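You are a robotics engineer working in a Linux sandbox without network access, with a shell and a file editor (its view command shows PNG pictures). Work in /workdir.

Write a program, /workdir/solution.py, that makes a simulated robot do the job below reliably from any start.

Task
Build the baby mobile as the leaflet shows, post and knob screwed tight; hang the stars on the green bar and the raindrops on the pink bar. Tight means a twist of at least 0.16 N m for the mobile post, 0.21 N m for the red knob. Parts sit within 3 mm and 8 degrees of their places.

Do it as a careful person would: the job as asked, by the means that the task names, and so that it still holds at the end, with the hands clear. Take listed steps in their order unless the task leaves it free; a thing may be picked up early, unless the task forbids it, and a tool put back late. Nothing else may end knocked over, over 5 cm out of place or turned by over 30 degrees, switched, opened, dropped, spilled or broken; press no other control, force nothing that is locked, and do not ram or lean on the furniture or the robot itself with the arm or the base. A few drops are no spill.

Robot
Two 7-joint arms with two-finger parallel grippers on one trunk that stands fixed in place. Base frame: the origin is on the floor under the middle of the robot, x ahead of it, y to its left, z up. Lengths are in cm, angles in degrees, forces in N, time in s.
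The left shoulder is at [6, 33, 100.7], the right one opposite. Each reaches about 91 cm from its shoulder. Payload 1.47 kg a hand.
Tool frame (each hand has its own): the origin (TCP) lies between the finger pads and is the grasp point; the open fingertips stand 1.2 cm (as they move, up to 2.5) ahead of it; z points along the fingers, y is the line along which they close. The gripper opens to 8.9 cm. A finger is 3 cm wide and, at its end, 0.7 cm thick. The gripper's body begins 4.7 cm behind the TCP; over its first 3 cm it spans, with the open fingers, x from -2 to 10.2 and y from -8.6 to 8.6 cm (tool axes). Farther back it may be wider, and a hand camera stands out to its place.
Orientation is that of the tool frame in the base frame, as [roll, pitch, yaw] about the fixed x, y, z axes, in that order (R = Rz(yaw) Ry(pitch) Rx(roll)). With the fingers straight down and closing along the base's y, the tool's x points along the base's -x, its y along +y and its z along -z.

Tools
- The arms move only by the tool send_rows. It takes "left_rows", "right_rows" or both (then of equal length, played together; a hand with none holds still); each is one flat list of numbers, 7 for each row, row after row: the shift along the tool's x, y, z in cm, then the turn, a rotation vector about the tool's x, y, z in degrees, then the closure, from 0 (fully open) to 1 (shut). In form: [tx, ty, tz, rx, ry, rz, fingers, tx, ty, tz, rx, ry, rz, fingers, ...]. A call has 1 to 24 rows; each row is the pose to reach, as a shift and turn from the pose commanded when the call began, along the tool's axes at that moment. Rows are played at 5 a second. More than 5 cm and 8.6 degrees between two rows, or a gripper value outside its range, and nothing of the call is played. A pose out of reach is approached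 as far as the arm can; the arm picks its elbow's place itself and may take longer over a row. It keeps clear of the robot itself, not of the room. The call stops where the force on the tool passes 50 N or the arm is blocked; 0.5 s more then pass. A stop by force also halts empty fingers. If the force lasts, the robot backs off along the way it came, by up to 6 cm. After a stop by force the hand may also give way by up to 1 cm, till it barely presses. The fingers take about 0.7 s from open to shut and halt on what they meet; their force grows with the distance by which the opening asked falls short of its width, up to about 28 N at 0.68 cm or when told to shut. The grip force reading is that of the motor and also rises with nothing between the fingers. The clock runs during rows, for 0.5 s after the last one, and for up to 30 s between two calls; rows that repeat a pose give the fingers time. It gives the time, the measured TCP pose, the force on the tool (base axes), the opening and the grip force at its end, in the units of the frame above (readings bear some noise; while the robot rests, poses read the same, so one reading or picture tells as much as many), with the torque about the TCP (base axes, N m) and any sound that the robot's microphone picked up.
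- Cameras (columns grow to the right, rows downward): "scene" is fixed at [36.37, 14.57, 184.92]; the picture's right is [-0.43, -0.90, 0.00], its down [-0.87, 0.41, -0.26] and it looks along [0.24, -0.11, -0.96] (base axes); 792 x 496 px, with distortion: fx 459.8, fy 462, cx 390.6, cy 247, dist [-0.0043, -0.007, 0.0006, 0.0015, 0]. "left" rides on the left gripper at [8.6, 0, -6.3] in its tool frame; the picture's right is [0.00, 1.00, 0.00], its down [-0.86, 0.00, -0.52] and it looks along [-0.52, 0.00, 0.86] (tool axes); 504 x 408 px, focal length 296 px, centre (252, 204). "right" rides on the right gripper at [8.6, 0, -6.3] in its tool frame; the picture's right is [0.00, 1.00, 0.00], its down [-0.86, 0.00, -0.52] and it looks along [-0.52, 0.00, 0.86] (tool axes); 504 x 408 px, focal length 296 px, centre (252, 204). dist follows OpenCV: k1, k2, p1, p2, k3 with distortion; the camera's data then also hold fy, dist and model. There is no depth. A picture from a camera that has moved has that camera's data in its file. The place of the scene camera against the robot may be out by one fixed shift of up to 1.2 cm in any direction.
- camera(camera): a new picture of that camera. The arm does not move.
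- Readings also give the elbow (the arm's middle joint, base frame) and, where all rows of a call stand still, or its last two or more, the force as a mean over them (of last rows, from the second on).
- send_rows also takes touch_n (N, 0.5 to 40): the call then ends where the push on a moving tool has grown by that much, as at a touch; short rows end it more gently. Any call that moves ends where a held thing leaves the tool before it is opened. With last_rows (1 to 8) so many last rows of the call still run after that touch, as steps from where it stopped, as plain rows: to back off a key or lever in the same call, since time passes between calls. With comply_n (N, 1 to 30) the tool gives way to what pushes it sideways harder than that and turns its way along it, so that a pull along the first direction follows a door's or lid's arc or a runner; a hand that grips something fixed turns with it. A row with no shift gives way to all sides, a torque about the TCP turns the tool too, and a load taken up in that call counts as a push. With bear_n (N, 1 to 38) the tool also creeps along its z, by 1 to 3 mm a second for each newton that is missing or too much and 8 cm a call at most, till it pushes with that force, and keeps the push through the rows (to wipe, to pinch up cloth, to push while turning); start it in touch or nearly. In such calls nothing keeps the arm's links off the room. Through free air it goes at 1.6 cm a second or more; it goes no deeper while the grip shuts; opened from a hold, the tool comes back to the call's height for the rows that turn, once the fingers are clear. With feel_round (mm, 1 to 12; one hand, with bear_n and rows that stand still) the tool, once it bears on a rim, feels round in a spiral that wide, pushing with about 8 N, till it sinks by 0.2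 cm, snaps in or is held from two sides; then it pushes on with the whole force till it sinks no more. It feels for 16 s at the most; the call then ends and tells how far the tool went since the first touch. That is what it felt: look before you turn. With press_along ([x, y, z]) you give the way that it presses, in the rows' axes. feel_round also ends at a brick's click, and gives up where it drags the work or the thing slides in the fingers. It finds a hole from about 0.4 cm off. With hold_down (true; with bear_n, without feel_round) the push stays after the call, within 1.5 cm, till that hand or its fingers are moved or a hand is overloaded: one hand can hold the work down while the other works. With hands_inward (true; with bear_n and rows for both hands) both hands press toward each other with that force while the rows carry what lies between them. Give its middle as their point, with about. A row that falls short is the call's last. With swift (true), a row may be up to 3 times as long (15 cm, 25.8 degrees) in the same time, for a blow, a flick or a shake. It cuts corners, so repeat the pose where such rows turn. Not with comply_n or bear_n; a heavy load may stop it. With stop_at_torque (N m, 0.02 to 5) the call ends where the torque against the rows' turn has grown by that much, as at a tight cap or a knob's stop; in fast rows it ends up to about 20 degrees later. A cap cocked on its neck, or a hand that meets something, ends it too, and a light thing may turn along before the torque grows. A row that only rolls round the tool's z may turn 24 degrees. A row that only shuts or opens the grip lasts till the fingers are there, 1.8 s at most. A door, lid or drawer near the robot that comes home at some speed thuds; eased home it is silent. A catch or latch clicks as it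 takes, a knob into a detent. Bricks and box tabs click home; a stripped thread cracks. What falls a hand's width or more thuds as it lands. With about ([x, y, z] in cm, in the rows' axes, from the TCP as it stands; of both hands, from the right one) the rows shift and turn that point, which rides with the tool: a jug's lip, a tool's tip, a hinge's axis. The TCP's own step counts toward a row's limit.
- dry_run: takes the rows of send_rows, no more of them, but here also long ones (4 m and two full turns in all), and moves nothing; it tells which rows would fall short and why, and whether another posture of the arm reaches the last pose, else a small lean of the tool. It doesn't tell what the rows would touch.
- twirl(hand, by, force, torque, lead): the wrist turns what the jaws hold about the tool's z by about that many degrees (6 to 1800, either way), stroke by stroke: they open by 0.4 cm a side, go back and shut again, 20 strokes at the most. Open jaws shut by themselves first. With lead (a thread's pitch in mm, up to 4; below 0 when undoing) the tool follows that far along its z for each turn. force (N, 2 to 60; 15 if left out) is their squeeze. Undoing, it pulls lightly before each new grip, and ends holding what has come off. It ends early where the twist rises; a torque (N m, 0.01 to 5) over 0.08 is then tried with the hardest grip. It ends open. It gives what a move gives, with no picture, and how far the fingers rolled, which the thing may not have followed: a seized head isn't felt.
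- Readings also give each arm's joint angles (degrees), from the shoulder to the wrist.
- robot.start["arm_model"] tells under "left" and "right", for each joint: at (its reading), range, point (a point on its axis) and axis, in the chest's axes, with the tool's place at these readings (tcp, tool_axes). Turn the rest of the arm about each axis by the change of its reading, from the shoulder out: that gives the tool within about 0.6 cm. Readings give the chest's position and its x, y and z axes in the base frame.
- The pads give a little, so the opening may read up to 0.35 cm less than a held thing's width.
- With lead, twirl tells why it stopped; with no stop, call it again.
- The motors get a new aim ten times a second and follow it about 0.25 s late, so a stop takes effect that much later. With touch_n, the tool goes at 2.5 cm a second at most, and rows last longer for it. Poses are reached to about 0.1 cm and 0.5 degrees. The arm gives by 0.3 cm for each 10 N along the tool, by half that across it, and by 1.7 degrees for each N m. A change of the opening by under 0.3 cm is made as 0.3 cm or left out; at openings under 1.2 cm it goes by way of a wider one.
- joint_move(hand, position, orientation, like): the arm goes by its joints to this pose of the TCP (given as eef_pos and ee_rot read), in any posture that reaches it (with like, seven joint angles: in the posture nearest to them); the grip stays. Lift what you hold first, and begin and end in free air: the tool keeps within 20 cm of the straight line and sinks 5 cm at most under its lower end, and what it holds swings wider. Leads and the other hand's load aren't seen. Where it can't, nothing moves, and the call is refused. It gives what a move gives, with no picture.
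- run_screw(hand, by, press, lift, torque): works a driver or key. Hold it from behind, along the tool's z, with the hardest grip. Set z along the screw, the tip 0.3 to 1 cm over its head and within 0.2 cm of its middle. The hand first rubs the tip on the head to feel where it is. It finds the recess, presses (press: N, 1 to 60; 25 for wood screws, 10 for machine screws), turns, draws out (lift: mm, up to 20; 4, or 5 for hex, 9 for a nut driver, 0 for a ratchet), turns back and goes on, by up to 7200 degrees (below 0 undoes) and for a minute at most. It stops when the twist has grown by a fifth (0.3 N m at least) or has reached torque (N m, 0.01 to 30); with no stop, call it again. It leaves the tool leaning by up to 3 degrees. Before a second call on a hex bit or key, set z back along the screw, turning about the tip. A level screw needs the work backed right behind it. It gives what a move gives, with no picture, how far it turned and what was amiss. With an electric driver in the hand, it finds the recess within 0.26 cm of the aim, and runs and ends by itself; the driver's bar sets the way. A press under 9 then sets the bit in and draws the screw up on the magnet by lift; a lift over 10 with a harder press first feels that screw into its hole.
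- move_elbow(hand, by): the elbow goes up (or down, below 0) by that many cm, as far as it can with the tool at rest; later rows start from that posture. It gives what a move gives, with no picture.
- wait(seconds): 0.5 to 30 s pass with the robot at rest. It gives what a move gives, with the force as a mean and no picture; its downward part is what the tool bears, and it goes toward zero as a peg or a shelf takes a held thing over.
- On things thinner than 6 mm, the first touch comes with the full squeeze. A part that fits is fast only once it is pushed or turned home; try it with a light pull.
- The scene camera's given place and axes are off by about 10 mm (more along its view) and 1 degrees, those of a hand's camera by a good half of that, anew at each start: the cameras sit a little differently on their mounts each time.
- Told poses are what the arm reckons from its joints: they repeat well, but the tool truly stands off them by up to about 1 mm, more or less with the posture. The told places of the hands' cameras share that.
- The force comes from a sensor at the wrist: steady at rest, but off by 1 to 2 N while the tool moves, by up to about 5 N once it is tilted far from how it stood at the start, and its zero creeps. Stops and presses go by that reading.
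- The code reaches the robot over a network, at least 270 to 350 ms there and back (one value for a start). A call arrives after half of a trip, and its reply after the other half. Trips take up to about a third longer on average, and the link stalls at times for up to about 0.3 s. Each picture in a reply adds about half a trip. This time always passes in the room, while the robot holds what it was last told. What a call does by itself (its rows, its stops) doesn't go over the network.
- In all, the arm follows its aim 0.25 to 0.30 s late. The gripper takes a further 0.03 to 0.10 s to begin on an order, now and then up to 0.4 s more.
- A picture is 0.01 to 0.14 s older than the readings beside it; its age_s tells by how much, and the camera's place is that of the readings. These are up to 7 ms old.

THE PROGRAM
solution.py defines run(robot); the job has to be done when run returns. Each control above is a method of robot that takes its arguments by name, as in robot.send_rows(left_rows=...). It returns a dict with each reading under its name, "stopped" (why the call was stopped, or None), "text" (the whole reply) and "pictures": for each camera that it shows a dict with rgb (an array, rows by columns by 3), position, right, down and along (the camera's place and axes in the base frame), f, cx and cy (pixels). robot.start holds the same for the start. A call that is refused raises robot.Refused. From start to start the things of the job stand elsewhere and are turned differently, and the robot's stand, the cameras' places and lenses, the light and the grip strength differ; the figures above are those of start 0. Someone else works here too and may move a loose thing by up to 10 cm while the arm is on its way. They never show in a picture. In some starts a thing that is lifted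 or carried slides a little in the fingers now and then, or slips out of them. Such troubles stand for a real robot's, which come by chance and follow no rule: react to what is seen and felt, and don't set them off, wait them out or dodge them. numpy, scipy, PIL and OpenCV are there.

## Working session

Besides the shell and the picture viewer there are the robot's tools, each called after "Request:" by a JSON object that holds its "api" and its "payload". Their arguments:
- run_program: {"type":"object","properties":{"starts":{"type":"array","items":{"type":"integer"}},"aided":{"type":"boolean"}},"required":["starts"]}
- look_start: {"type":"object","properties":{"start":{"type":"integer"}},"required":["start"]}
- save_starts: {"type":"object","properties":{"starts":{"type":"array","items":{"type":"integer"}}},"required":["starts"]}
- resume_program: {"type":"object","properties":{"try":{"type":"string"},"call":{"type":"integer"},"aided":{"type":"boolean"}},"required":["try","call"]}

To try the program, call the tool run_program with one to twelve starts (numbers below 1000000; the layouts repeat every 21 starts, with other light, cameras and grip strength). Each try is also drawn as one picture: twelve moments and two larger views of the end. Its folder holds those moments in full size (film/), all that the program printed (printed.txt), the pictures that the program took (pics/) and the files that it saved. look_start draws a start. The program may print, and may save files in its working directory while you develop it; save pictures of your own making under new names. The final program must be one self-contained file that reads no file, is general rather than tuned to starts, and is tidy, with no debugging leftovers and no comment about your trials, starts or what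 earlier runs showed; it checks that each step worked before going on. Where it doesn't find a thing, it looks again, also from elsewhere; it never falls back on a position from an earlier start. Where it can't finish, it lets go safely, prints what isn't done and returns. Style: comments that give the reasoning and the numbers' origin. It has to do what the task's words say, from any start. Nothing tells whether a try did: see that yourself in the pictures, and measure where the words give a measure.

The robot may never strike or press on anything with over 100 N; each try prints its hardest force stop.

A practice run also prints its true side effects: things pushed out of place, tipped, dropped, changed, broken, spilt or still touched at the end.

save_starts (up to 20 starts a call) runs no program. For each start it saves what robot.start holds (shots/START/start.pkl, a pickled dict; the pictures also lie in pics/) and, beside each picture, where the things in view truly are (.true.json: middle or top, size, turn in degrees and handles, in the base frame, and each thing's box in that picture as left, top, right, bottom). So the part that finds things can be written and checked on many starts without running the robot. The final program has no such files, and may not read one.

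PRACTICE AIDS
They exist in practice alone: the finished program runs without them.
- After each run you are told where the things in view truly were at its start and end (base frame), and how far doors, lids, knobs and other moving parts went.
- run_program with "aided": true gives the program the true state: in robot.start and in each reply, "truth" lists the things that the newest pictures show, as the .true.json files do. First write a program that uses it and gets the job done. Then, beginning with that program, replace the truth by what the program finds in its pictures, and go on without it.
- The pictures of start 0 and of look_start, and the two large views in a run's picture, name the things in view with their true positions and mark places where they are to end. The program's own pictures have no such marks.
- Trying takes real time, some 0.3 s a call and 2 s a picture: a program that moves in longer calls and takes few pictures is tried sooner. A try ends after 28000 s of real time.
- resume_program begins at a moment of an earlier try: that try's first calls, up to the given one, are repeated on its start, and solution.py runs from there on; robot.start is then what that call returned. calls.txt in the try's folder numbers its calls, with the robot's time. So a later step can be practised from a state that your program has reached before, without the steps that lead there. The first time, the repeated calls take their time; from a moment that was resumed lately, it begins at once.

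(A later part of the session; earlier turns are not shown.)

```bash
cd /workdir; cat w/lw.py; python w/lw.py 032 drum green pink | cut -c1-220; python w/lw.py 028 drum green pink | cut -c1-220
```

```text
import re,sys,glob
for f in sorted(glob.glob('/workdir/runs/%s_start*/log.txt'%sys.argv[1])):
    L=open(f).read().split('\n')
    for i,l in enumerate(L):
        m=re.search(r'\[(\d+) .*\] lower (\w+) (.*)',l)
        if m and any(k in m[3] for k in sys.argv[2:]):
            hs=[]; j=i+1
            while j<len(L) and ('send' in L[j] or 'TEXT' in L[j]):
                h=re.search(r'h=(\S+)',L[j])
                if h: hs.append(('B' if 'bear_n' in L[j] else '')+h[1])
                j+=1
            e=[re.search(r'err (\[.*\])',x) for x in L[i-3:i] if 'in hand' in x or ' mobile ' in x]
            print(f.split('/')[3][9:],m[1],m[3].strip(),[re.sub(r'\s+',' ',x[1]) for x in e if x],' '.join(hs))
105 327 drum ['[-0.07 0.09 0.12]', '[0.07 0.05 0.08]'] 4.44 0.07
105 363 green bar ['[-0.01 0.06 0.11]', '[0.15 0.01 0.03]'] 2.75 1.50 0.84 0.09
105 403 pink bar ['[0.05 0.1 0.1 ]', '[0.18 0.11 0.09]'] 0.12
107 357 drum ['[ 0.03 -0. 0.03]', '[ 0.05 0.02 -0.03]'] 4.34 -0.01
107 393 green bar ['[0.01 0.06 0.05]', '[ 0.07 0.04 -0.09]'] 0.03
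107 425 pink bar ['[ 0.01 -0.05 0.1 ]', '[ 0.05 0.07 -0.08]'] 1.62 1.63 1.55 2.02 1.64 0.86 0.86 0.66 0.65 0.65 0.66 0.65 0.65 0.67
107 504 pink bar ['[ 0.03 -0.05 0.14]', '[ 0.09 0.1 -0.07]'] 1.61 0.84 0.82 0.81 0.67 0.68 0.65 0.66 0.68 0.65
107 712 pink bar ['[ 0.08 -0.11 0.09]', '[ 0.01 0.06 -0.12]'] 1.63 1.62 1.63 1.62 0.82 0.82 0.81 0.83 0.82 0.82 0.82 0.80 0.82
107 787 pink bar ['[ 0.01 -0.06 0.12]', '[-0.06 0.11 -0.09]'] 0.87 0.86 0.86 0.87 0.68 0.68 0.66 0.68 0.70
107 842 pink bar ['[ 0.01 -0.12 0.13]', '[ 0.02 0.08 -0.1 ]'] 1.51 0.89 0.87 0.87 0.84 0.85 0.85 0.84 0.84 0.84
109 354 drum ['[-0. 0.14 0.1 ]', '[0.03 0.09 0. ]'] 2.13 1.49 0.58 0.05
109 394 green bar ['[0.05 0.07 0.16]', '[ 0.01 0.1 -0.04]'] 0.09
110 283 drum ['[-0.03 0. -0.08]', '[-0.01 0.05 -0.06]'] -0.05
110 317 green bar ['[-0.07 0.03 0.02]', '[-0.06 0.05 -0.13]'] -0.04
110 350 pink bar ['[ 0.01 -0.04 0.06]', '[-0.03 0.01 -0.11]'] 0.05
112 309 drum ['[ 0.15 -0. -0. ]', '[0.12 0.04 0.04]'] -0.01
112 343 green bar ['[0.08 0.07 0.04]', '[ 0.07 0.06 -0.07]'] 0.06
112 375 pink bar ['[0.17 0.06 0.11]', '[ 0.04 0.04 -0.07]'] 0.89 0.89 0.61 0.10
116 312 drum ['[-0.03 -0.07 0.01]', '[-0. -0.06 -0.03]'] -0.02
116 346 green bar ['[ 0.01 -0.03 0.02]', '[-0.05 -0.07 -0.04]'] 0.05
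116 378 pink bar ['[0.06 0.13 0.1 ]', '[-0.08 -0.09 -0. ]'] 2.07 1.05 0.93 0.89 0.90 0.91 0.88 0.91 0.89 0.90
116 437 pink bar ['[0.02 0.03 0.08]', '[-0.03 -0.11 -0.01]'] 0.12
117 361 drum ['[-0.07 -0. 0.01]', '[-0.03 0.01 -0.03]'] -0.01
117 395 green bar ['[-0.08 -0.03 -0.03]', '[-0.02 -0. -0.11]'] -0.05
117 427 pink bar ['[-0.07 -0.05 -0.03]', '[ 0. -0.02 -0.06]'] 1.55 1.05 1.01 1.03 0.22
119 344 drum ['[ 0.06 0.06 -0.02]', '[ 0.02 0.07 -0.05]'] -0.04
119 377 green bar ['[ 0.09 0.07 -0.04]', '[ 0.06 0.05 -0.07]'] -0.08
119 409 pink bar ['[0.06 0.09 0.37]', '[ 0.01 0.02 -0.05]'] 1.20 1.19 1.20 1.20 1.19 1.19 1.18 1.15 1.15
119 462 pink bar ['[-0. 0.09 0.1 ]', '[ 0.04 0.05 -0.04]'] 0.02
123 345 drum ['[-0. 0.02 -0.03]', '[-0. 0.03 -0.05]'] -0.04
123 379 green bar ['[-0.01 -0. 0.04]', '[ 0. 0.02 -0.08]'] 0.03
123 412 pink bar ['[-0.01 0.13 0.11]', '[ 0. 0.04 -0.04]'] 0.86 0.59 0.58 0.06
124 278 drum ['[-0. 0. -0.]', '[-0.02 0.01 -0.06]'] -0.09
124 312 green bar ['[-0.07 0.02 -0.08]', '[-0.06 0.01 -0.12]'] -0.09
124 346 pink bar ['[-0.01 -0.04 0.03]', '[-0.03 0.04 -0.09]'] 0.81 0.01
125 253 drum ['[-0.27 0.02 -0.2 ]', '[-0.03 0.1 -0.04]'] 5.65 5.64 5.62 5.66 5.61 5.64 5.68 5.64 5.69 5.62 5.63 5.67 4.34 4.34 4.33 4.33 4.34 4.33 4.34 4.32 4.34
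125 356 drum ['[-0.05 0.03 -0.02]', '[ 0.04 0.04 -0.05]'] -0.06
125 390 green bar ['[-0.01 0.02 0.03]', '[ 0.08 0.06 -0.11]'] 0.06
125 423 pink bar ['[0. 0.02 0.12]', '[ 0.06 0.13 -0.01]'] 1.64 1.62 0.81 0.80 0.80 0.01
100 311 drum ['[-0.07 0.06 0.04]', '[-0.09 0.07 -0.05]'] -0.05
100 345 green bar ['[-0.06 0.05 0.07]', '[-0.06 0.07 -0.13]'] 0.01
100 377 pink bar ['[-0.01 -0.02 -0. ]', '[ 0.01 0.04 -0.07]'] 0.75 -0.04
101 279 drum ['[0.01 0.03 0. ]', '[0.02 0.08 0. ]'] -0.08
101 313 green bar ['[-0.07 0.07 -0.17]', '[ 0.02 0.03 -0.08]'] -0.11
101 345 pink bar ['[0.09 0.09 0.18]', '[ 0.01 -0.02 -0.05]'] 1.73 1.72 2.12 0.91 0.10
85 285 drum ['[ 0.1 -0.05 -0.03]', '[-0.05 0. -0.07]'] 2.32 1.65 1.18 1.03 0.06
85 327 green bar ['[-0.01 -0.01 0.02]', '[-0.02 0.01 -0.07]'] 0.00
85 360 pink bar ['[-0. 0.01 0.11]', '[ 0.01 0.04 -0.04]'] 0.88 0.79 0.10
87 352 drum ['[-0.21 -0.09 -0.18]', '[-0.05 -0.07 -0.05]'] 5.62 4.30 4.29 4.33 4.31 4.31 4.30 4.28 4.29 4.29
87 411 drum ['[-0.06 -0.08 -0. ]', '[-0. -0.01 0.02]'] -0.01
87 445 green bar ['[-0.06 -0. 0.02]', '[-0. -0.05 -0.1 ]'] 0.04
87 479 pink bar ['[-0.06 -0.08 0.06]', '[ 0.01 -0.01 -0.08]'] 0.89 0.08
90 290 drum ['[-0.07 0.01 -0.02]', '[-0.04 0.01 -0.09]'] -0.05
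90 327 green bar ['[ 0. -0.06 -0.01]', '[-0.01 -0.06 -0.14]'] 0.02
90 360 pink bar ['[ 0. -0.03 0.03]', '[ 0.01 -0.04 -0.11]'] 0.81 -0.04
92 458 drum ['[-0.02 0.06 -0.01]', '[ 0.01 -0.03 0.01]'] 0.01
92 522 green bar ['[-0.08 0.05 0.03]', '[ 0.03 -0.06 -0.07]'] 0.05
92 597 pink bar ['[-0.01 0.03 0.09]', '[ 0.07 -0.04 -0.02]'] 0.84 0.77 0.85 0.60 0.68 0.07
93 281 drum ['[ 0.05 0.05 -0.05]', '[-0.06 0.12 -0.1 ]'] -0.05
93 315 green bar ['[0.01 0.02 0.03]', '[-0.04 0.05 -0.18]'] -0.01
93 348 pink bar ['[-0.04 0.01 -0.02]', '[-0.07 -0.04 -0.14]'] 0.80 0.80 0.80 0.81 0.78 0.47
94 319 drum ['[ 0. 0.04 -0.03]', '[ 0.01 0.08 -0.09]'] -0.06
94 353 green bar ['[-0.08 0.01 -0.02]', '[ 0.04 0.08 -0.08]'] -0.08
94 385 pink bar ['[-0.02 0.08 -0.02]', '[ 0.06 0.09 -0.11]'] 0.77 -0.00
97 366 drum ['[ 0.02 0.03 -0.02]', '[ 0.02 -0.01 -0.01]'] -0.02
97 400 green bar ['[-0.02 -0.03 0.05]', '[ 0.02 -0.03 -0.03]'] 0.05
97 433 pink bar ['[ 0.03 -0.05 0.15]', '[ 0.06 0. -0.01]'] 0.11
99 329 drum ['[-0.03 -0.06 -0.05]', '[-0.04 -0.02 0.02]'] -0.07
99 363 green bar ['[-0.06 -0.05 0.1 ]', '[-0.06 -0.05 -0.14]'] 0.06
99 395 pink bar ['[ 0. -0.04 0.15]', '[-0.05 -0.07 -0.13]'] 0.07
```

```bash
cd /workdir; W=190 w/L 032_start105 395 700 | awk 'NR<22 || NR>50' | head -70; W=190 w/L 032_start125 285 360;  W=190 w/L 032_start116 355 406
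```

```text
[397] pink bar 0.96 n 146 [5.92 -0.02 1.73] [-179.8 0.7 -0.1] held err [0.09 -0.01 0.29] ty 86.0 tt 0
[397] in hand [5.87 0. 1.89] [180. -0. -0.] first [5.94 -0.02 1.67] [-180. 0.9 -0.2] err [0.07 0.04 0.12] ty 86.0 tt 0
[397] fetched left goal tool [61.71 8.05 99.09] [180. -0. -116.9] in hand [5.87 0. 1.89] [180. -0. -0.]
[397] bring left 
[403] pink bar 0.96 n 147 [5.92 -0.01 1.74] [-179.9 0.6 -0.1] held err [0.04 0.05 0.24] ty 63.0 tt 0
[403] in hand [5.87 0. 1.89] [180. -0. -0.] first [5.94 -0.02 1.67] [-180. 0.9 -0.2] err [0.05 0.1 0.1] ty 63.0 tt 0
[403] mobile [59.08 2.91 74.14] [0. 0. 153.2] err [0.18 0.11 0.09] ty 166.0 tt 0
[403] lower left pink bar 
[408] send {touch_n: 2.5} stopped in row 16 (left hand): the force on the to [61.72 8.15 99.23] [179.9 0.2 -116.5] F [-0.4 -0.1 0.6] T [0.03 -0.03 -0.01] h=0.12
[412] misfit pink bar [0.01 -0.01 0.12] [0.8 0. 0.3] err [0.08 0.11 0.] ty 63.0 tt 0
[412] === STEP 8 screw knob 0.21
[412] start_thread knob
[412] take left knob 
[416] knob 0.91 n 52 [62.53 47.52 75.38] [-0. 0. 0.] err [0.03 0.02 -0.02] ty -158.0 tt 0
[419] knob 0.96 n 111 [62.48 47.51 75.35] [-0. 0. -1.1] err [-0.02 0.01 -0.05] ty -158.0 tt 0
[425] grip left True 3.17/3.2 21.9 [62.4 47.45 77.42] [-179.9 0.1 13.7] F [-0.3 -0.3 0.5]
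[430] knob 0.81 n 45 [-0.12 -0.01 2.14] [179.9 -0.5 15.] held err [-0.32 0. -0.12] ty -158.0 tt 0
[430] in hand [0.09 -0. 2.07] [-180. 0.1 15.] first [0.12 -0.01 1.95] [-179.9 0. 15.] err [-0.12 0.04 -0.05] ty -158.0 tt 0
[430] fetched left goal tool [58.99 2.93 101.47] [180. 0.1 -11.8] in hand [0.09 -0. 2.07] [-180. 0.1 15.]
[430] bring left 
[436] knob 0.83 n 48 [-0. -0.02 2.] [-179.7 0.4 14.9] held err [-0.06 -0.15 0.05] ty -101.0 tt 0
[540] send {touch_n: 2.5} stopped in row 10 (left hand): the force on the to [59.28 2.54 102.58] [179.7 -0.1 70.5] F [-0.1 0.1 1.2] T [0.01 -0.02 0.01] h=1.11
[544] send {touch_n: 2.5} stopped in row 10 (left hand): the force on the to [58.78 3.04 102.56] [-179.9 -0.4 70.5] F [-0.2 0. 1.1] T [0.02 -0.02 0.01] h=1.09
[548] send {touch_n: 2.5} stopped in row 10 (left hand): the force on the to [58.96 2.37 102.59] [-179.9 0.1 70.5] F [0.1 0. 0.9] T [0.01 0. 0.01] h=1.12
[552] send {touch_n: 2.5} stopped in row 10 (left hand): the force on the to [59.32 2.9 102.55] [-179.8 0.1 70.5] F [-0.2 0.1 1.2] T [0. -0.03 0.01] h=1.08
[556] send {touch_n: 2.5} stopped in row 10 (left hand): the force on the to [58.72 2.82 102.57] [180. 0.1 70.5] F [0. 0.1 0.9] T [0. -0.01 0.01] h=1.10
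[560] send {touch_n: 2.5} stopped in row 9 (left hand): the force on the too [59.2 2.32 102.58] [180. 0.1 70.5] F [-0.2 -0.1 1.1] T [0.02 -0.04 0.01] h=1.11
[564] send {touch_n: 2.5} stopped in row 11 (left hand): the force on the to [59.09 3.1 102.55] [180. 0.1 70.5] F [0. 0.1 1.1] T [0. -0.01 0.02] h=1.08
[566] send {touch_n: 2.5} stopped in row 10 (left hand): the force on the to [58.67 2.51 102.58] [180. 0.1 70.5] F [0. 0. 1.] T [0.02 -0.02 0.02] h=1.11
[569] send {touch_n: 2.5} stopped in row 10 (left hand): the force on the to [59.46 2.74 102.55] [-179.7 -0.5 70.5] F [0.1 0.3 1.1] T [-0.02 0.01 0.02] h=1.08
[573] send {touch_n: 2.5} stopped in row 10 (left hand): the force on the to [58.78 3.01 102.53] [180. 0.1 70.5] F [0.1 0.1 1.] T [0.01 0.01 0.01] h=1.06
[577] send {touch_n: 2.5} stopped in row 10 (left hand): the force on the to [59.01 2.29 102.56] [-179.8 -0.2 70.3] F [0. 0.1 1.1] T [-0.01 0. 0.01] h=1.09
[581] send {touch_n: 2.5} stopped in row 11 (left hand): the force on the to [59.26 3.05 102.55] [-179.6 0.3 70.3] F [-0.2 -0.2 0.8] T [0.01 0. 0.02] h=1.08
[585] send {touch_n: 2.5} stopped in row 10 (left hand): the force on the to [58.56 2.72 102.55] [-179.6 0.3 70.8] F [-0.1 -0.1 1.1] T [0.03 -0.02 0.01] h=1.08
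[589] send {touch_n: 2.5} stopped in row 10 (left hand): the force on the to [59.34 2.47 102.56] [179.7 0. 70.8] F [-0.1 -0.1 1.3] T [0.03 -0.03 0.01] h=1.09
[593] send {touch_n: 2.5} stopped in row 11 (left hand): the force on the to [58.87 3.21 102.54] [-179.8 -0.2 70.8] F [0. 0. 1.1] T [0.01 0.01 0.01] h=1.07
[597] send {touch_n: 2.5} stopped in row 10 (left hand): the force on the to [58.75 2.34 102.57] [179.9 -0.1 70.8] F [-0.3 0.2 1.] T [-0.02 -0.04 0.01] h=1.10
[601] send {touch_n: 2.5} stopped in row 10 (left hand): the force on the to [59.48 2.89 102.55] [-179.5 0.2 70.4] F [0. -0.1 0.9] T [0.03 0. 0.01] h=1.08
[605] send {touch_n: 2.5} stopped in row 10 (left hand): the force on the to [58.6 2.96 102.54] [179.9 -0.1 70.2] F [0.2 0.1 1.1] T [0. 0.02 0.01] h=1.07
[609] send {touch_n: 2.5} stopped in row 9 (left hand): the force on the too [59.15 2.33 102.57] [180. 0.3 70.5] F [-0.2 0.1 0.9] T [0. -0.02 0.01] h=1.10
[610] TROUBLE the knob catches on the post < lower < start_thread < screw
[611] === STEP 8 screw knob 0.21
[611] start_thread knob
[611] move_aside knob 
[611] set_down left 
[614] knob 0.85 n 42 [-0.12 -0.01 2.] [179.9 -0.8 15.] held err [-0.19 0.12 -0.09] ty 179.0 tt 2
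[614] in hand [0.09 -0. 2.07] [-180. 0.1 15.] first [0.12 -0.01 1.95] [-179.9 0. 15.] err [0.01 0.06 -0.16] ty 179.0 tt 2
[616] send {touch_n: 3.0} stopped in row 11 (left hand): the force on the to [59.93 30.01 77.36] [179.9 0.2 -15.1] F [-0.1 0.2 0.7] T [-0.01 -0.01 0.02] h=-24.11
[620] knob 0.92 n 60 [59.92 29.99 75.36] [-0. -0. -2.1] err [0.02 0.09 -0.04] ty 179.0 tt 0
[620] take left knob 
[624] knob 0.91 n 51 [59.98 29.96 75.39] [-0. 0. -0.2] err [0.08 0.06 -0.02] ty 179.0 tt 0
[627] knob 0.95 n 111 [59.94 29.94 75.35] [-0. 0. 0.1] err [0.04 0.04 -0.06] ty 179.0 tt 0
[633] grip left True 3.08/3.2 22.0 [59.89 29.95 77.48] [-179.9 0.1 15.3] F [-0.1 0.1 0.7]
[638] knob 0.84 n 42 [-0.13 -0.01 2.13] [179.9 -0.2 15.] held err [-0.17 0. -0.08] ty 180.0 tt 0
[638] in hand [0.05 -0. 2.13] [-180. 0.1 15.] first [0.03 -0.01 2.03] [-180. 0. 15.] err [0. 0.05 -0.08] ty 180.0 tt 0
[638] fetched left goal tool [58.99 2.83 101.53] [180. 0.1 -11.8] in hand [0.05 -0. 2.13] [-180. 0.1 15.]
[638] bring left 
[644] knob 0.86 n 43 [-0.08 -0.01 2.07] [-179.7 0.6 15.] held err [-0.01 -0.08 0.05] ty -126.0 tt 0
[644] in hand [0.05 -0. 2.13] [-180. 0.1 15.] first [0.03 -0.01 2.03] [-180. 0. 15.] err [0.04 0.04 -0.01] ty -126.0 tt 0
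[644] mobile [58.92 2.87 74.23] [0. 0. 153.4] err [0.02 0.07 0.18] ty 166.0 tt 0
[644] lower left knob 0.80
[648] send {touch_n: 2.5} stopped in row 17 (left hand): the force on the to [58.89 2.79 102.46] [180. 0. 70.7] F [0.3 -0.5 0.1] T [-0.04 -0.07 0.01] h=0.93
[652] send {touch_n: 2.5} stopped in row 9 (left hand): the force on the too [58.85 2.89 102.69] [-179.8 0.4 70.7] F [-0.2 0.3 0.9] T [-0.04 -0.04 0.02] h=1.16
[657] send {touch_n: 2.5} stopped in row 3 (left hand): the force on the too [58.93 2.73 102.25] [180. 0. 70.7] F [0.3 0.1 0.6] T [-0.05 -0.05 -0.01] h=0.72
[658] send {bear_n: 5} [58.97 2.95 102.11] [-179.9 -0.1 -89.4] F [2.4 -0.2 4.5] T [-0.06 -0.08 0.04] h=0.58
[660] tighten knob 0.21
[670] knob 0.95 n 123 [58.98 2.84 100.19] [0.1 -0.1 -104.4] err [0.08 0.04 0.09] ty 76.0 tt 0
[675] grip left True 3.19/3.2 21.5 [59.01 2.77 102.13] [180. 0. 110.5] F [-0.5 0.2 0.7]
[676] send {bear_n: 5} [59.01 2.77 102.13] [179.9 0.1 106.5] F [-1.6 0.3 4.6] T [-0.01 0.04 0.04] 
[677] send {bear_n: 5} [59.02 2.77 102.12] [180. 0.1 102.3] F [-2.2 0.4 4.6] T [0.01 -0.09 0.03] 
[287] send {touch_n: 2.5} stopped in row 11 (left hand): the force on the to [61.48 7.11 102.33] [-178.9 -38.3 13.5] F [1.1 0.1 0.7] T [-0.03 0.2 0.07] h=5.69
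[291] send {touch_n: 2.5} stopped in row 11 (left hand): the force on the to [61.11 7.12 102.27] [-179.6 -38.2 13.6] F [1. 0.5 0.5] T [-0.05 0.19 0.05] h=5.62
[295] send {touch_n: 2.5} stopped in row 10 (left hand): the force on the to [61.34 6.77 102.27] [-178.6 -38.3 13.5] F [0.6 0.4 0.7] T [-0.03 0.14 0.06] h=5.63
[299] send {touch_n: 2.5} stopped in row 10 (left hand): the force on the to [61.32 7.25 102.31] [-178.8 -38.4 13.1] F [1.1 0.1 0.8] T [-0.04 0.18 0.07] h=5.67
[304] send {touch_n: 2.5} stopped in row 13 (left hand): the force on the to [61.02 6.96 100.98] [-179.2 -38. 13.4] F [0.8 -0.1 0.7] T [-0.01 0.19 0.08] h=4.34
[306] send {touch_n: 2.5} stopped in row 4 (left hand): the force on the too [61.03 6.92 100.98] [-178.8 -38.4 13.3] F [-0.3 0.3 -0.2] T [-0.03 0.24 0.06] h=4.34
[308] send {touch_n: 2.5} stopped in row 4 (left hand): the force on the too [61.02 6.95 100.98] [-178.8 -38.5 13.2] F [-0.5 -0.2 0.] T [-0.02 0.25 0.08] h=4.33
[310] send {touch_n: 2.5} stopped in row 4 (left hand): the force on the too [61.05 6.95 100.98] [-179.3 -38.2 14.] F [-1.3 0.8 -0.6] T [-0.03 0.2 0.05] h=4.33
[312] send {touch_n: 2.5} stopped in row 4 (left hand): the force on the too [61.02 6.99 100.98] [-179. -38.2 13.2] F [0.5 0. 0.6] T [-0.1 0.22 0.03] h=4.34
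[314] send {touch_n: 2.5} stopped in row 3 (left hand): the force on the too [61.02 6.91 100.98] [-179.2 -38.7 13.9] F [-1.1 0.9 -0.4] T [-0.04 0.23 0.05] h=4.33
[316] send {touch_n: 2.5} stopped in row 2 (left hand): the force on the too [61.05 6.96 100.98] [-178.9 -38. 13.3] F [-0.2 0.4 0.2] T [-0.02 0.19 0.07] h=4.34
[318] send {touch_n: 2.5} stopped in row 3 (left hand): the force on the too [61.02 6.88 100.97] [-179.1 -38.5 13.3] F [0.5 0.4 0.2] T [-0.05 0.19 0.05] h=4.32
[320] send {touch_n: 2.5} stopped in row 3 (left hand): the force on the too [61.02 6.96 100.98] [-179. -38.1 13.5] F [0.8 0. 0.8] T [-0.03 0.19 0.08] h=4.34
[321] TROUBLE the drum catches on the post < lower < stack
[322] === STEP 5 stack drum
[322] move_aside drum 
[322] set_down left 
[325] drum 0.75 n 111 [-0.95 0.04 1.42] [-157.3 -21.5 -49.3] held err [-0.05 0.1 -0.12] ty 171.0 tt 8
[325] in hand [-0.82 0. 1.29] [-157.8 -20.7 -49.1] first [-0.98 0.04 1.44] [-157.3 -21. -49.1] err [-0.01 0.09 0.05] ty 171.0 tt 8
[327] send {touch_n: 3.0} stopped in row 11 (left hand): the force on the to [60. 54.95 77.04] [179.8 -30.3 -75.1] F [0.6 -0.4 0.3] T [0.05 0.02 -0.02] h=-19.39
[331] drum 0.91 n 109 [59.97 54.98 75.51] [-0. -0. -30.7] err [-0.03 0.08 0.01] ty 170.0 tt 0
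[331] take left drum 
[335] drum 0.89 n 144 [60.02 54.95 75.51] [-0.2 0.1 -30.6] err [0.02 0.05 0.01] ty 170.0 tt 0
[339] drum 0.86 n 287 [60.01 54.94 75.46] [-0.3 0.2 -27.4] err [0.01 0.04 -0.04] ty 170.0 tt 0
[345] grip left True 5.44/5.6 22.3 [60. 54.91 76.8] [180. 0.1 32.7] F [-0.4 -0.7 2.4]
[350] drum 0.58 n 116 [-0.18 0.04 1.38] [179.4 -1.1 60.1] held err [-0.18 -0.2 -0.14] ty 170.0 tt 0
[350] in hand [0.02 0. 1.34] [179.8 -0.1 60.] first [-0.15 0.03 1.37] [179.1 -0.8 60.] err [-0.03 -0.05 -0.1] ty 170.0 tt 0
[350] fetched left goal tool [61.15 7.11 96.24] [180. -0.2 -0.8] in hand [0.02 0. 1.34] [179.8 -0.1 60.]
[350] bring left 
[356] drum 0.71 n 141 [-0.19 0.01 1.4] [178.6 -1.2 60.] held err [-0.26 0.02 -0.08] ty 136.0 tt 0
[356] in hand [0.02 0. 1.34] [179.8 -0.1 60.] first [-0.15 0.03 1.37] [179.1 -0.8 60.] err [-0.05 0.03 -0.02] ty 136.0 tt 0
[356] mobile [61.24 7.04 74.] [0. 0. -0.7] err [0.04 0.04 -0.05] ty -79.0 tt 0
[356] lower left drum 
[355] misfit green bar [-0.01 -0.01 -0.07] [0.6 1. 1.2] err [0.05 -0.07 -0.] ty 146.0 tt 0
[355] === STEP 7 stack pink bar
[355] take left pink bar 
[358] pink bar 0.97 n 171 [60.24 25.86 74.83] [0. -0.1 -94.7] err [0.04 -0.04 0.03] ty -95.0 tt 0
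[361] pink bar 0.95 n 344 [60.24 25.76 74.93] [0. 0.3 -94.7] err [0.04 -0.14 0.13] ty -95.0 tt 0
[367] grip left True 2.41/2.4 28.0 [60.7 31.55 76.98] [-179.7 0.4 -94.8] F [0. -0.7 0.4]
[372] pink bar 0.96 n 149 [5.65 -0.01 1.99] [-179.9 0.9 -0.1] held err [-0. -0.01 0.18] ty -95.0 tt 0
[372] in hand [5.82 0. 2.01] [180. 0.1 -0.] first [5.7 -0. 1.88] [-180. 1.3 -0.1] err [-0.02 -0.18 0.15] ty -95.0 tt 0
[372] fetched left goal tool [52.75 -5.86 99.22] [180. 0.1 55.4] in hand [5.82 0. 2.01] [180. 0.1 -0.]
[372] bring left 
[378] pink bar 0.96 n 149 [5.68 -0.01 1.94] [179.8 1. -0.] held err [-0.03 0.02 0.18] ty 55.0 tt 0
[378] in hand [5.82 0. 2.01] [180. 0.1 -0.] first [5.7 -0. 1.88] [-180. 1.3 -0.1] err [0.06 0.13 0.1] ty 55.0 tt 0
[378] mobile [56.02 -1.09 74.05] [0. 0. -34.5] err [-0.08 -0.09 -0.] ty -31.0 tt 0
[378] lower left pink bar 
[382] send {touch_n: 2.5} stopped in row 15 (left hand): the force on the to [52.67 -5.92 101.28] [180. 0. 55.4] F [-0.2 -0.6 0.6] T [0.12 -0.05 0.01] h=2.07
[387] send {touch_n: 2.5} stopped in row 7 (left hand): the force on the too [52.65 -5.76 100.27] [-179.9 0.1 55.4] F [0.6 0.1 -0.8] T [0.08 0. 0.01] h=1.05
[389] send {touch_n: 2.5} stopped in row 5 (left hand): the force on the too [52.74 -5.89 100.12] [179.7 -0.2 55.8] F [0.7 1.7 0.4] T [0.12 -0.03 0.05] h=0.93
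[391] send {touch_n: 2.5} stopped in row 4 (left hand): the force on the too [52.68 -5.79 100.1] [-179.8 0. 55.5] F [0.7 1.1 0.] T [0.12 -0.01 0.04] h=0.89
[393] send {touch_n: 2.5} stopped in row 4 (left hand): the force on the too [52.66 -5.82 100.12] [180. 0.1 55.4] F [0.7 1.8 0.6] T [0.15 -0.02 0.07] h=0.90
[395] send {touch_n: 2.5} stopped in row 4 (left hand): the force on the too [52.71 -5.82 100.14] [-179.9 0.2 55.5] F [0.5 1.7 0.6] T [0.16 -0.01 0.08] h=0.91
[397] send {touch_n: 2.5} stopped in row 3 (left hand): the force on the too [52.7 -5.86 100.11] [-179.9 0.2 55.7] F [0.9 1.9 1.3] T [0.18 -0.02 0.06] h=0.88
[399] send {touch_n: 2.5} stopped in row 4 (left hand): the force on the too [52.64 -5.87 100.11] [179.7 -0.1 55.7] F [1.5 1.1 0.8] T [0.17 -0.06 0.] h=0.91
[401] send {touch_n: 2.5} stopped in row 3 (left hand): the force on the too [52.71 -5.8 100.12] [180. 0.2 55.3] F [1. 1.4 0.5] T [0.18 0.01 0.05] h=0.89
[403] send {touch_n: 2.5} stopped in row 4 (left hand): the force on the too [52.67 -5.86 100.11] [-179.7 0. 55.5] F [2.5 0. 0.4] T [0.15 -0.06 -0.07] h=0.90
[404] TROUBLE the pink bar catches on the post < lower < stack
[405] === STEP 7 stack pink bar
[405] move_aside pink bar 
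[405] set_down left 
```

```bash
cd /workdir; W=190 w/L 032_start105 430 480; W=190 w/L 032_start125 225 262; W=190 w/L 032_start119 385 432
```

```text
[430] knob 0.81 n 45 [-0.12 -0.01 2.14] [179.9 -0.5 15.] held err [-0.32 0. -0.12] ty -158.0 tt 0
[430] in hand [0.09 -0. 2.07] [-180. 0.1 15.] first [0.12 -0.01 1.95] [-179.9 0. 15.] err [-0.12 0.04 -0.05] ty -158.0 tt 0
[430] fetched left goal tool [58.99 2.93 101.47] [180. 0.1 -11.8] in hand [0.09 -0. 2.07] [-180. 0.1 15.]
[430] bring left 
[436] knob 0.83 n 48 [-0. -0.02 2.] [-179.7 0.4 14.9] held err [-0.06 -0.15 0.05] ty -101.0 tt 0
[436] in hand [0.09 -0. 2.07] [-180. 0.1 15.] first [0.12 -0.01 1.95] [-179.9 0. 15.] err [-0.01 -0.06 -0.01] ty -101.0 tt 0
[436] mobile [59.03 2.82 74.22] [0. 0. 153.2] err [0.13 0.02 0.17] ty 166.0 tt 0
[436] lower left knob 0.80
[439] send {touch_n: 2.5} stopped in row 17 (left hand): the force on the to [59.06 2.67 102.59] [-179.9 -0. 70.4] F [-0.3 0. 1.] T [0.01 -0.04 0.] h=1.12
[443] send {touch_n: 2.5} stopped in row 11 (left hand): the force on the to [58.92 2.77 102.5] [179.7 0.2 70.5] F [-0.1 -0.2 0.4] T [0.04 -0.01 0.] h=1.03
[447] send {touch_n: 2.5} stopped in row 9 (left hand): the force on the too [59.04 2.63 102.58] [-179.8 0. 70.5] F [-0.4 0.3 0.8] T [0.02 -0.01 0.01] h=1.11
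[451] send {touch_n: 2.5} stopped in row 9 (left hand): the force on the too [59.12 2.86 102.6] [-179.9 0. 70.5] F [-0.3 0.1 1.2] T [0.01 -0.04 0.01] h=1.13
[455] send {touch_n: 2.5} stopped in row 10 (left hand): the force on the to [58.84 2.64 102.6] [-179.9 0. 70.5] F [-0.2 0.1 1.1] T [-0.01 -0.04 0.] h=1.13
[459] send {touch_n: 2.5} stopped in row 10 (left hand): the force on the to [59.15 2.66 102.59] [179.7 0.2 70.5] F [-0.2 -0.1 1.] T [0.03 -0.02 0.01] h=1.12
[463] send {touch_n: 2.5} stopped in row 11 (left hand): the force on the to [58.92 2.85 102.5] [179.8 0.2 70.5] F [-0.2 -0.4 0.5] T [0.05 -0.04 0.01] h=1.03
[467] send {touch_n: 2.5} stopped in row 9 (left hand): the force on the too [58.92 2.58 102.61] [-179.8 0. 70.5] F [-0.4 -0.1 1.1] T [0.03 -0.06 0.01] h=1.14
[471] send {touch_n: 2.5} stopped in row 9 (left hand): the force on the too [59.22 2.81 102.58] [-179.7 0. 70.5] F [-0.1 -0.3 1.2] T [0.05 -0.01 0.01] h=1.11
[475] send {touch_n: 2.5} stopped in row 10 (left hand): the force on the to [58.77 2.8 102.61] [179.8 0.2 70.5] F [-0.2 0. 1.2] T [0.01 -0.04 0.01] h=1.14
[479] send {touch_n: 2.5} stopped in row 11 (left hand): the force on the to [59.09 2.5 102.61] [-179.7 0. 70.5] F [-0.2 -0.2 1.1] T [0.03 -0.04 0.01] h=1.14
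[229] misfit post [-0.02 0.01 0.13] [0. 0.1 -0.3] err [-0.1 0.03 0.] ty -167.0 tt 0
[229] === STEP 5 stack drum
[229] take left drum 
[233] drum 0.96 n 114 [82.35 13.13 75.54] [0.1 0.1 1.3] err [-0.05 0.03 0.04] ty -160.0 tt 0
[236] drum 0.91 n 217 [82.34 13.13 75.52] [0. -0. 0.3] err [-0.06 0.03 0.02] ty -160.0 tt 0
[242] grip left True 5.55/5.6 21.8 [82.39 13.09 77.05] [179.7 -30. -44.5] F [0.1 -0.1 0.1]
[247] drum 0.79 n 118 [-0.98 0.05 1.44] [-157.4 -21. -49.] held err [-0.14 0.07 -0.23] ty -160.0 tt 0
[247] in hand [-0.82 0. 1.29] [-157.8 -20.7 -49.1] first [-0.98 0.04 1.44] [-157.3 -21. -49.1] err [-0.06 0.06 -0.02] ty -160.0 tt 0
[247] fetched left goal tool [61.16 7.05 96.43] [180. -30. 13.8] in hand [-0.82 0. 1.29] [-157.8 -20.7 -49.1]
[247] bring left 
[253] drum 0.79 n 103 [-1.31 0.01 1.46] [-150.7 -26.7 -52.4] held err [-0.35 -0.04 -0.4] ty -101.0 tt 0
[253] in hand [-1.13 -0.04 1.33] [-151.1 -26.4 -52.3] first [-0.98 0.04 1.44] [-157.3 -21. -49.1] err [-0.27 0.02 -0.2] ty -101.0 tt 0
[253] mobile [61.17 7.1 74.01] [0. 0. -0.8] err [-0.03 0.1 -0.04] ty -79.0 tt 0
[253] lower left drum 
[257] send {touch_n: 2.5} stopped in row 18 (left hand): the force on the to [61.24 7.04 102.3] [-179. -38.5 13.5] F [0.9 0.2 0.5] T [-0.02 0.15 0.06] h=5.65
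[261] send {touch_n: 2.5} stopped in row 12 (left hand): the force on the to [61.17 7.06 102.29] [-179. -38.5 13.5] F [1. 0.7 0.6] T [-0.08 0.18 0.01] h=5.64
[386] misfit green bar [0.01 0. -0.04] [-0.3 -0.6 -0.] err [0.06 0.05 -0.] ty -62.0 tt 0
[386] === STEP 7 stack pink bar
[386] take left pink bar 
[389] pink bar 0.97 n 175 [62.55 44.97 74.84] [0. 0.1 -30.1] err [-0.05 0.07 0.04] ty -30.0 tt 0
[392] pink bar 0.98 n 352 [62.58 44.95 74.89] [-0. 0.2 -30.1] err [-0.02 0.05 0.1] ty -30.0 tt 0
[398] grip left True 2.41/2.4 27.9 [57.57 47.8 77.02] [180. 0. -29.7] F [0.1 0.1 0.6]
[403] pink bar 0.94 n 147 [5.7 0. 2.36] [179.8 -2.1 0.1] held err [-0.04 0.1 0.13] ty -30.0 tt 2
[403] in hand [5.75 -0. 2.46] [180. -2.8 -0.] first [5.71 0. 2.03] [179.9 0.5 0.1] err [0. 0.08 0.03] ty -30.0 tt 2
[403] fetched left goal tool [52.02 -2.66 99.37] [-180. -2.8 28.6] in hand [5.75 -0. 2.46] [180. -2.8 -0.]
[403] bring left 
[409] pink bar 0.96 n 152 [5.71 0. 2.33] [179.8 -1.9 0.] held err [0.02 0.06 0.17] ty 29.0 tt 0
[409] in hand [5.77 0. 2.13] [180. -0.2 -0.] first [5.71 0. 2.03] [179.9 0.5 0.1] err [0.06 0.09 0.37] ty 29.0 tt 0
[409] mobile [57.11 0.12 74.] [0. 0. 118.5] err [0.01 0.02 -0.05] ty -90.0 tt 0
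[409] lower left pink bar 
[414] send {touch_n: 2.5} stopped in row 7 (left hand): the force on the too [52.08 -2.67 100.47] [180. -0.6 28.4] F [-0.2 0.4 0.5] T [-0.04 -0.02 -0.01] h=1.20
[416] send {touch_n: 2.5} stopped in row 3 (left hand): the force on the too [51.99 -2.6 100.51] [180. -0.1 28.4] F [0. 0.4 1.3] T [-0.05 -0.05 -0.01] h=1.19
[418] send {touch_n: 2.5} stopped in row 3 (left hand): the force on the too [52.04 -2.61 100.51] [180. -0.2 28.5] F [0. 0.5 1.] T [-0.06 -0.01 0.] h=1.20
[420] send {touch_n: 2.5} stopped in row 3 (left hand): the force on the too [52.03 -2.63 100.51] [-179.9 -0.2 28.1] F [-0.1 0.4 1.1] T [0. 0.01 0.01] h=1.20
[422] send {touch_n: 2.5} stopped in row 3 (left hand): the force on the too [52.03 -2.64 100.51] [179.9 -0.1 28.7] F [-0.1 0.4 1.1] T [-0.04 -0.03 0.] h=1.19
[424] send {touch_n: 2.5} stopped in row 3 (left hand): the force on the too [52.05 -2.64 100.49] [-179.9 -0.3 28.3] F [-0.1 0.4 0.7] T [0. 0. 0.01] h=1.19
[426] send {touch_n: 2.5} stopped in row 3 (left hand): the force on the too [52.03 -2.61 100.5] [180. -0.1 28.6] F [-0.2 0.2 1.2] T [-0.02 -0.04 -0.01] h=1.18
[428] send {touch_n: 2.5} stopped in row 4 (left hand): the force on the too [52.03 -2.68 100.46] [-179.9 -0.2 28.5] F [-0.3 -0.1 0.7] T [-0.01 -0.03 -0.01] h=1.15
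[430] send {touch_n: 2.5} stopped in row 3 (left hand): the force on the too [52.04 -2.63 100.47] [179.9 -0.1 28.2] F [0.1 -0.1 1.2] T [0.06 0.02 0.] h=1.15
[431] TROUBLE the pink bar catches on the post < lower < stack
[432] === STEP 7 stack pink bar
[432] move_aside pink bar 
[432] set_down left 
```

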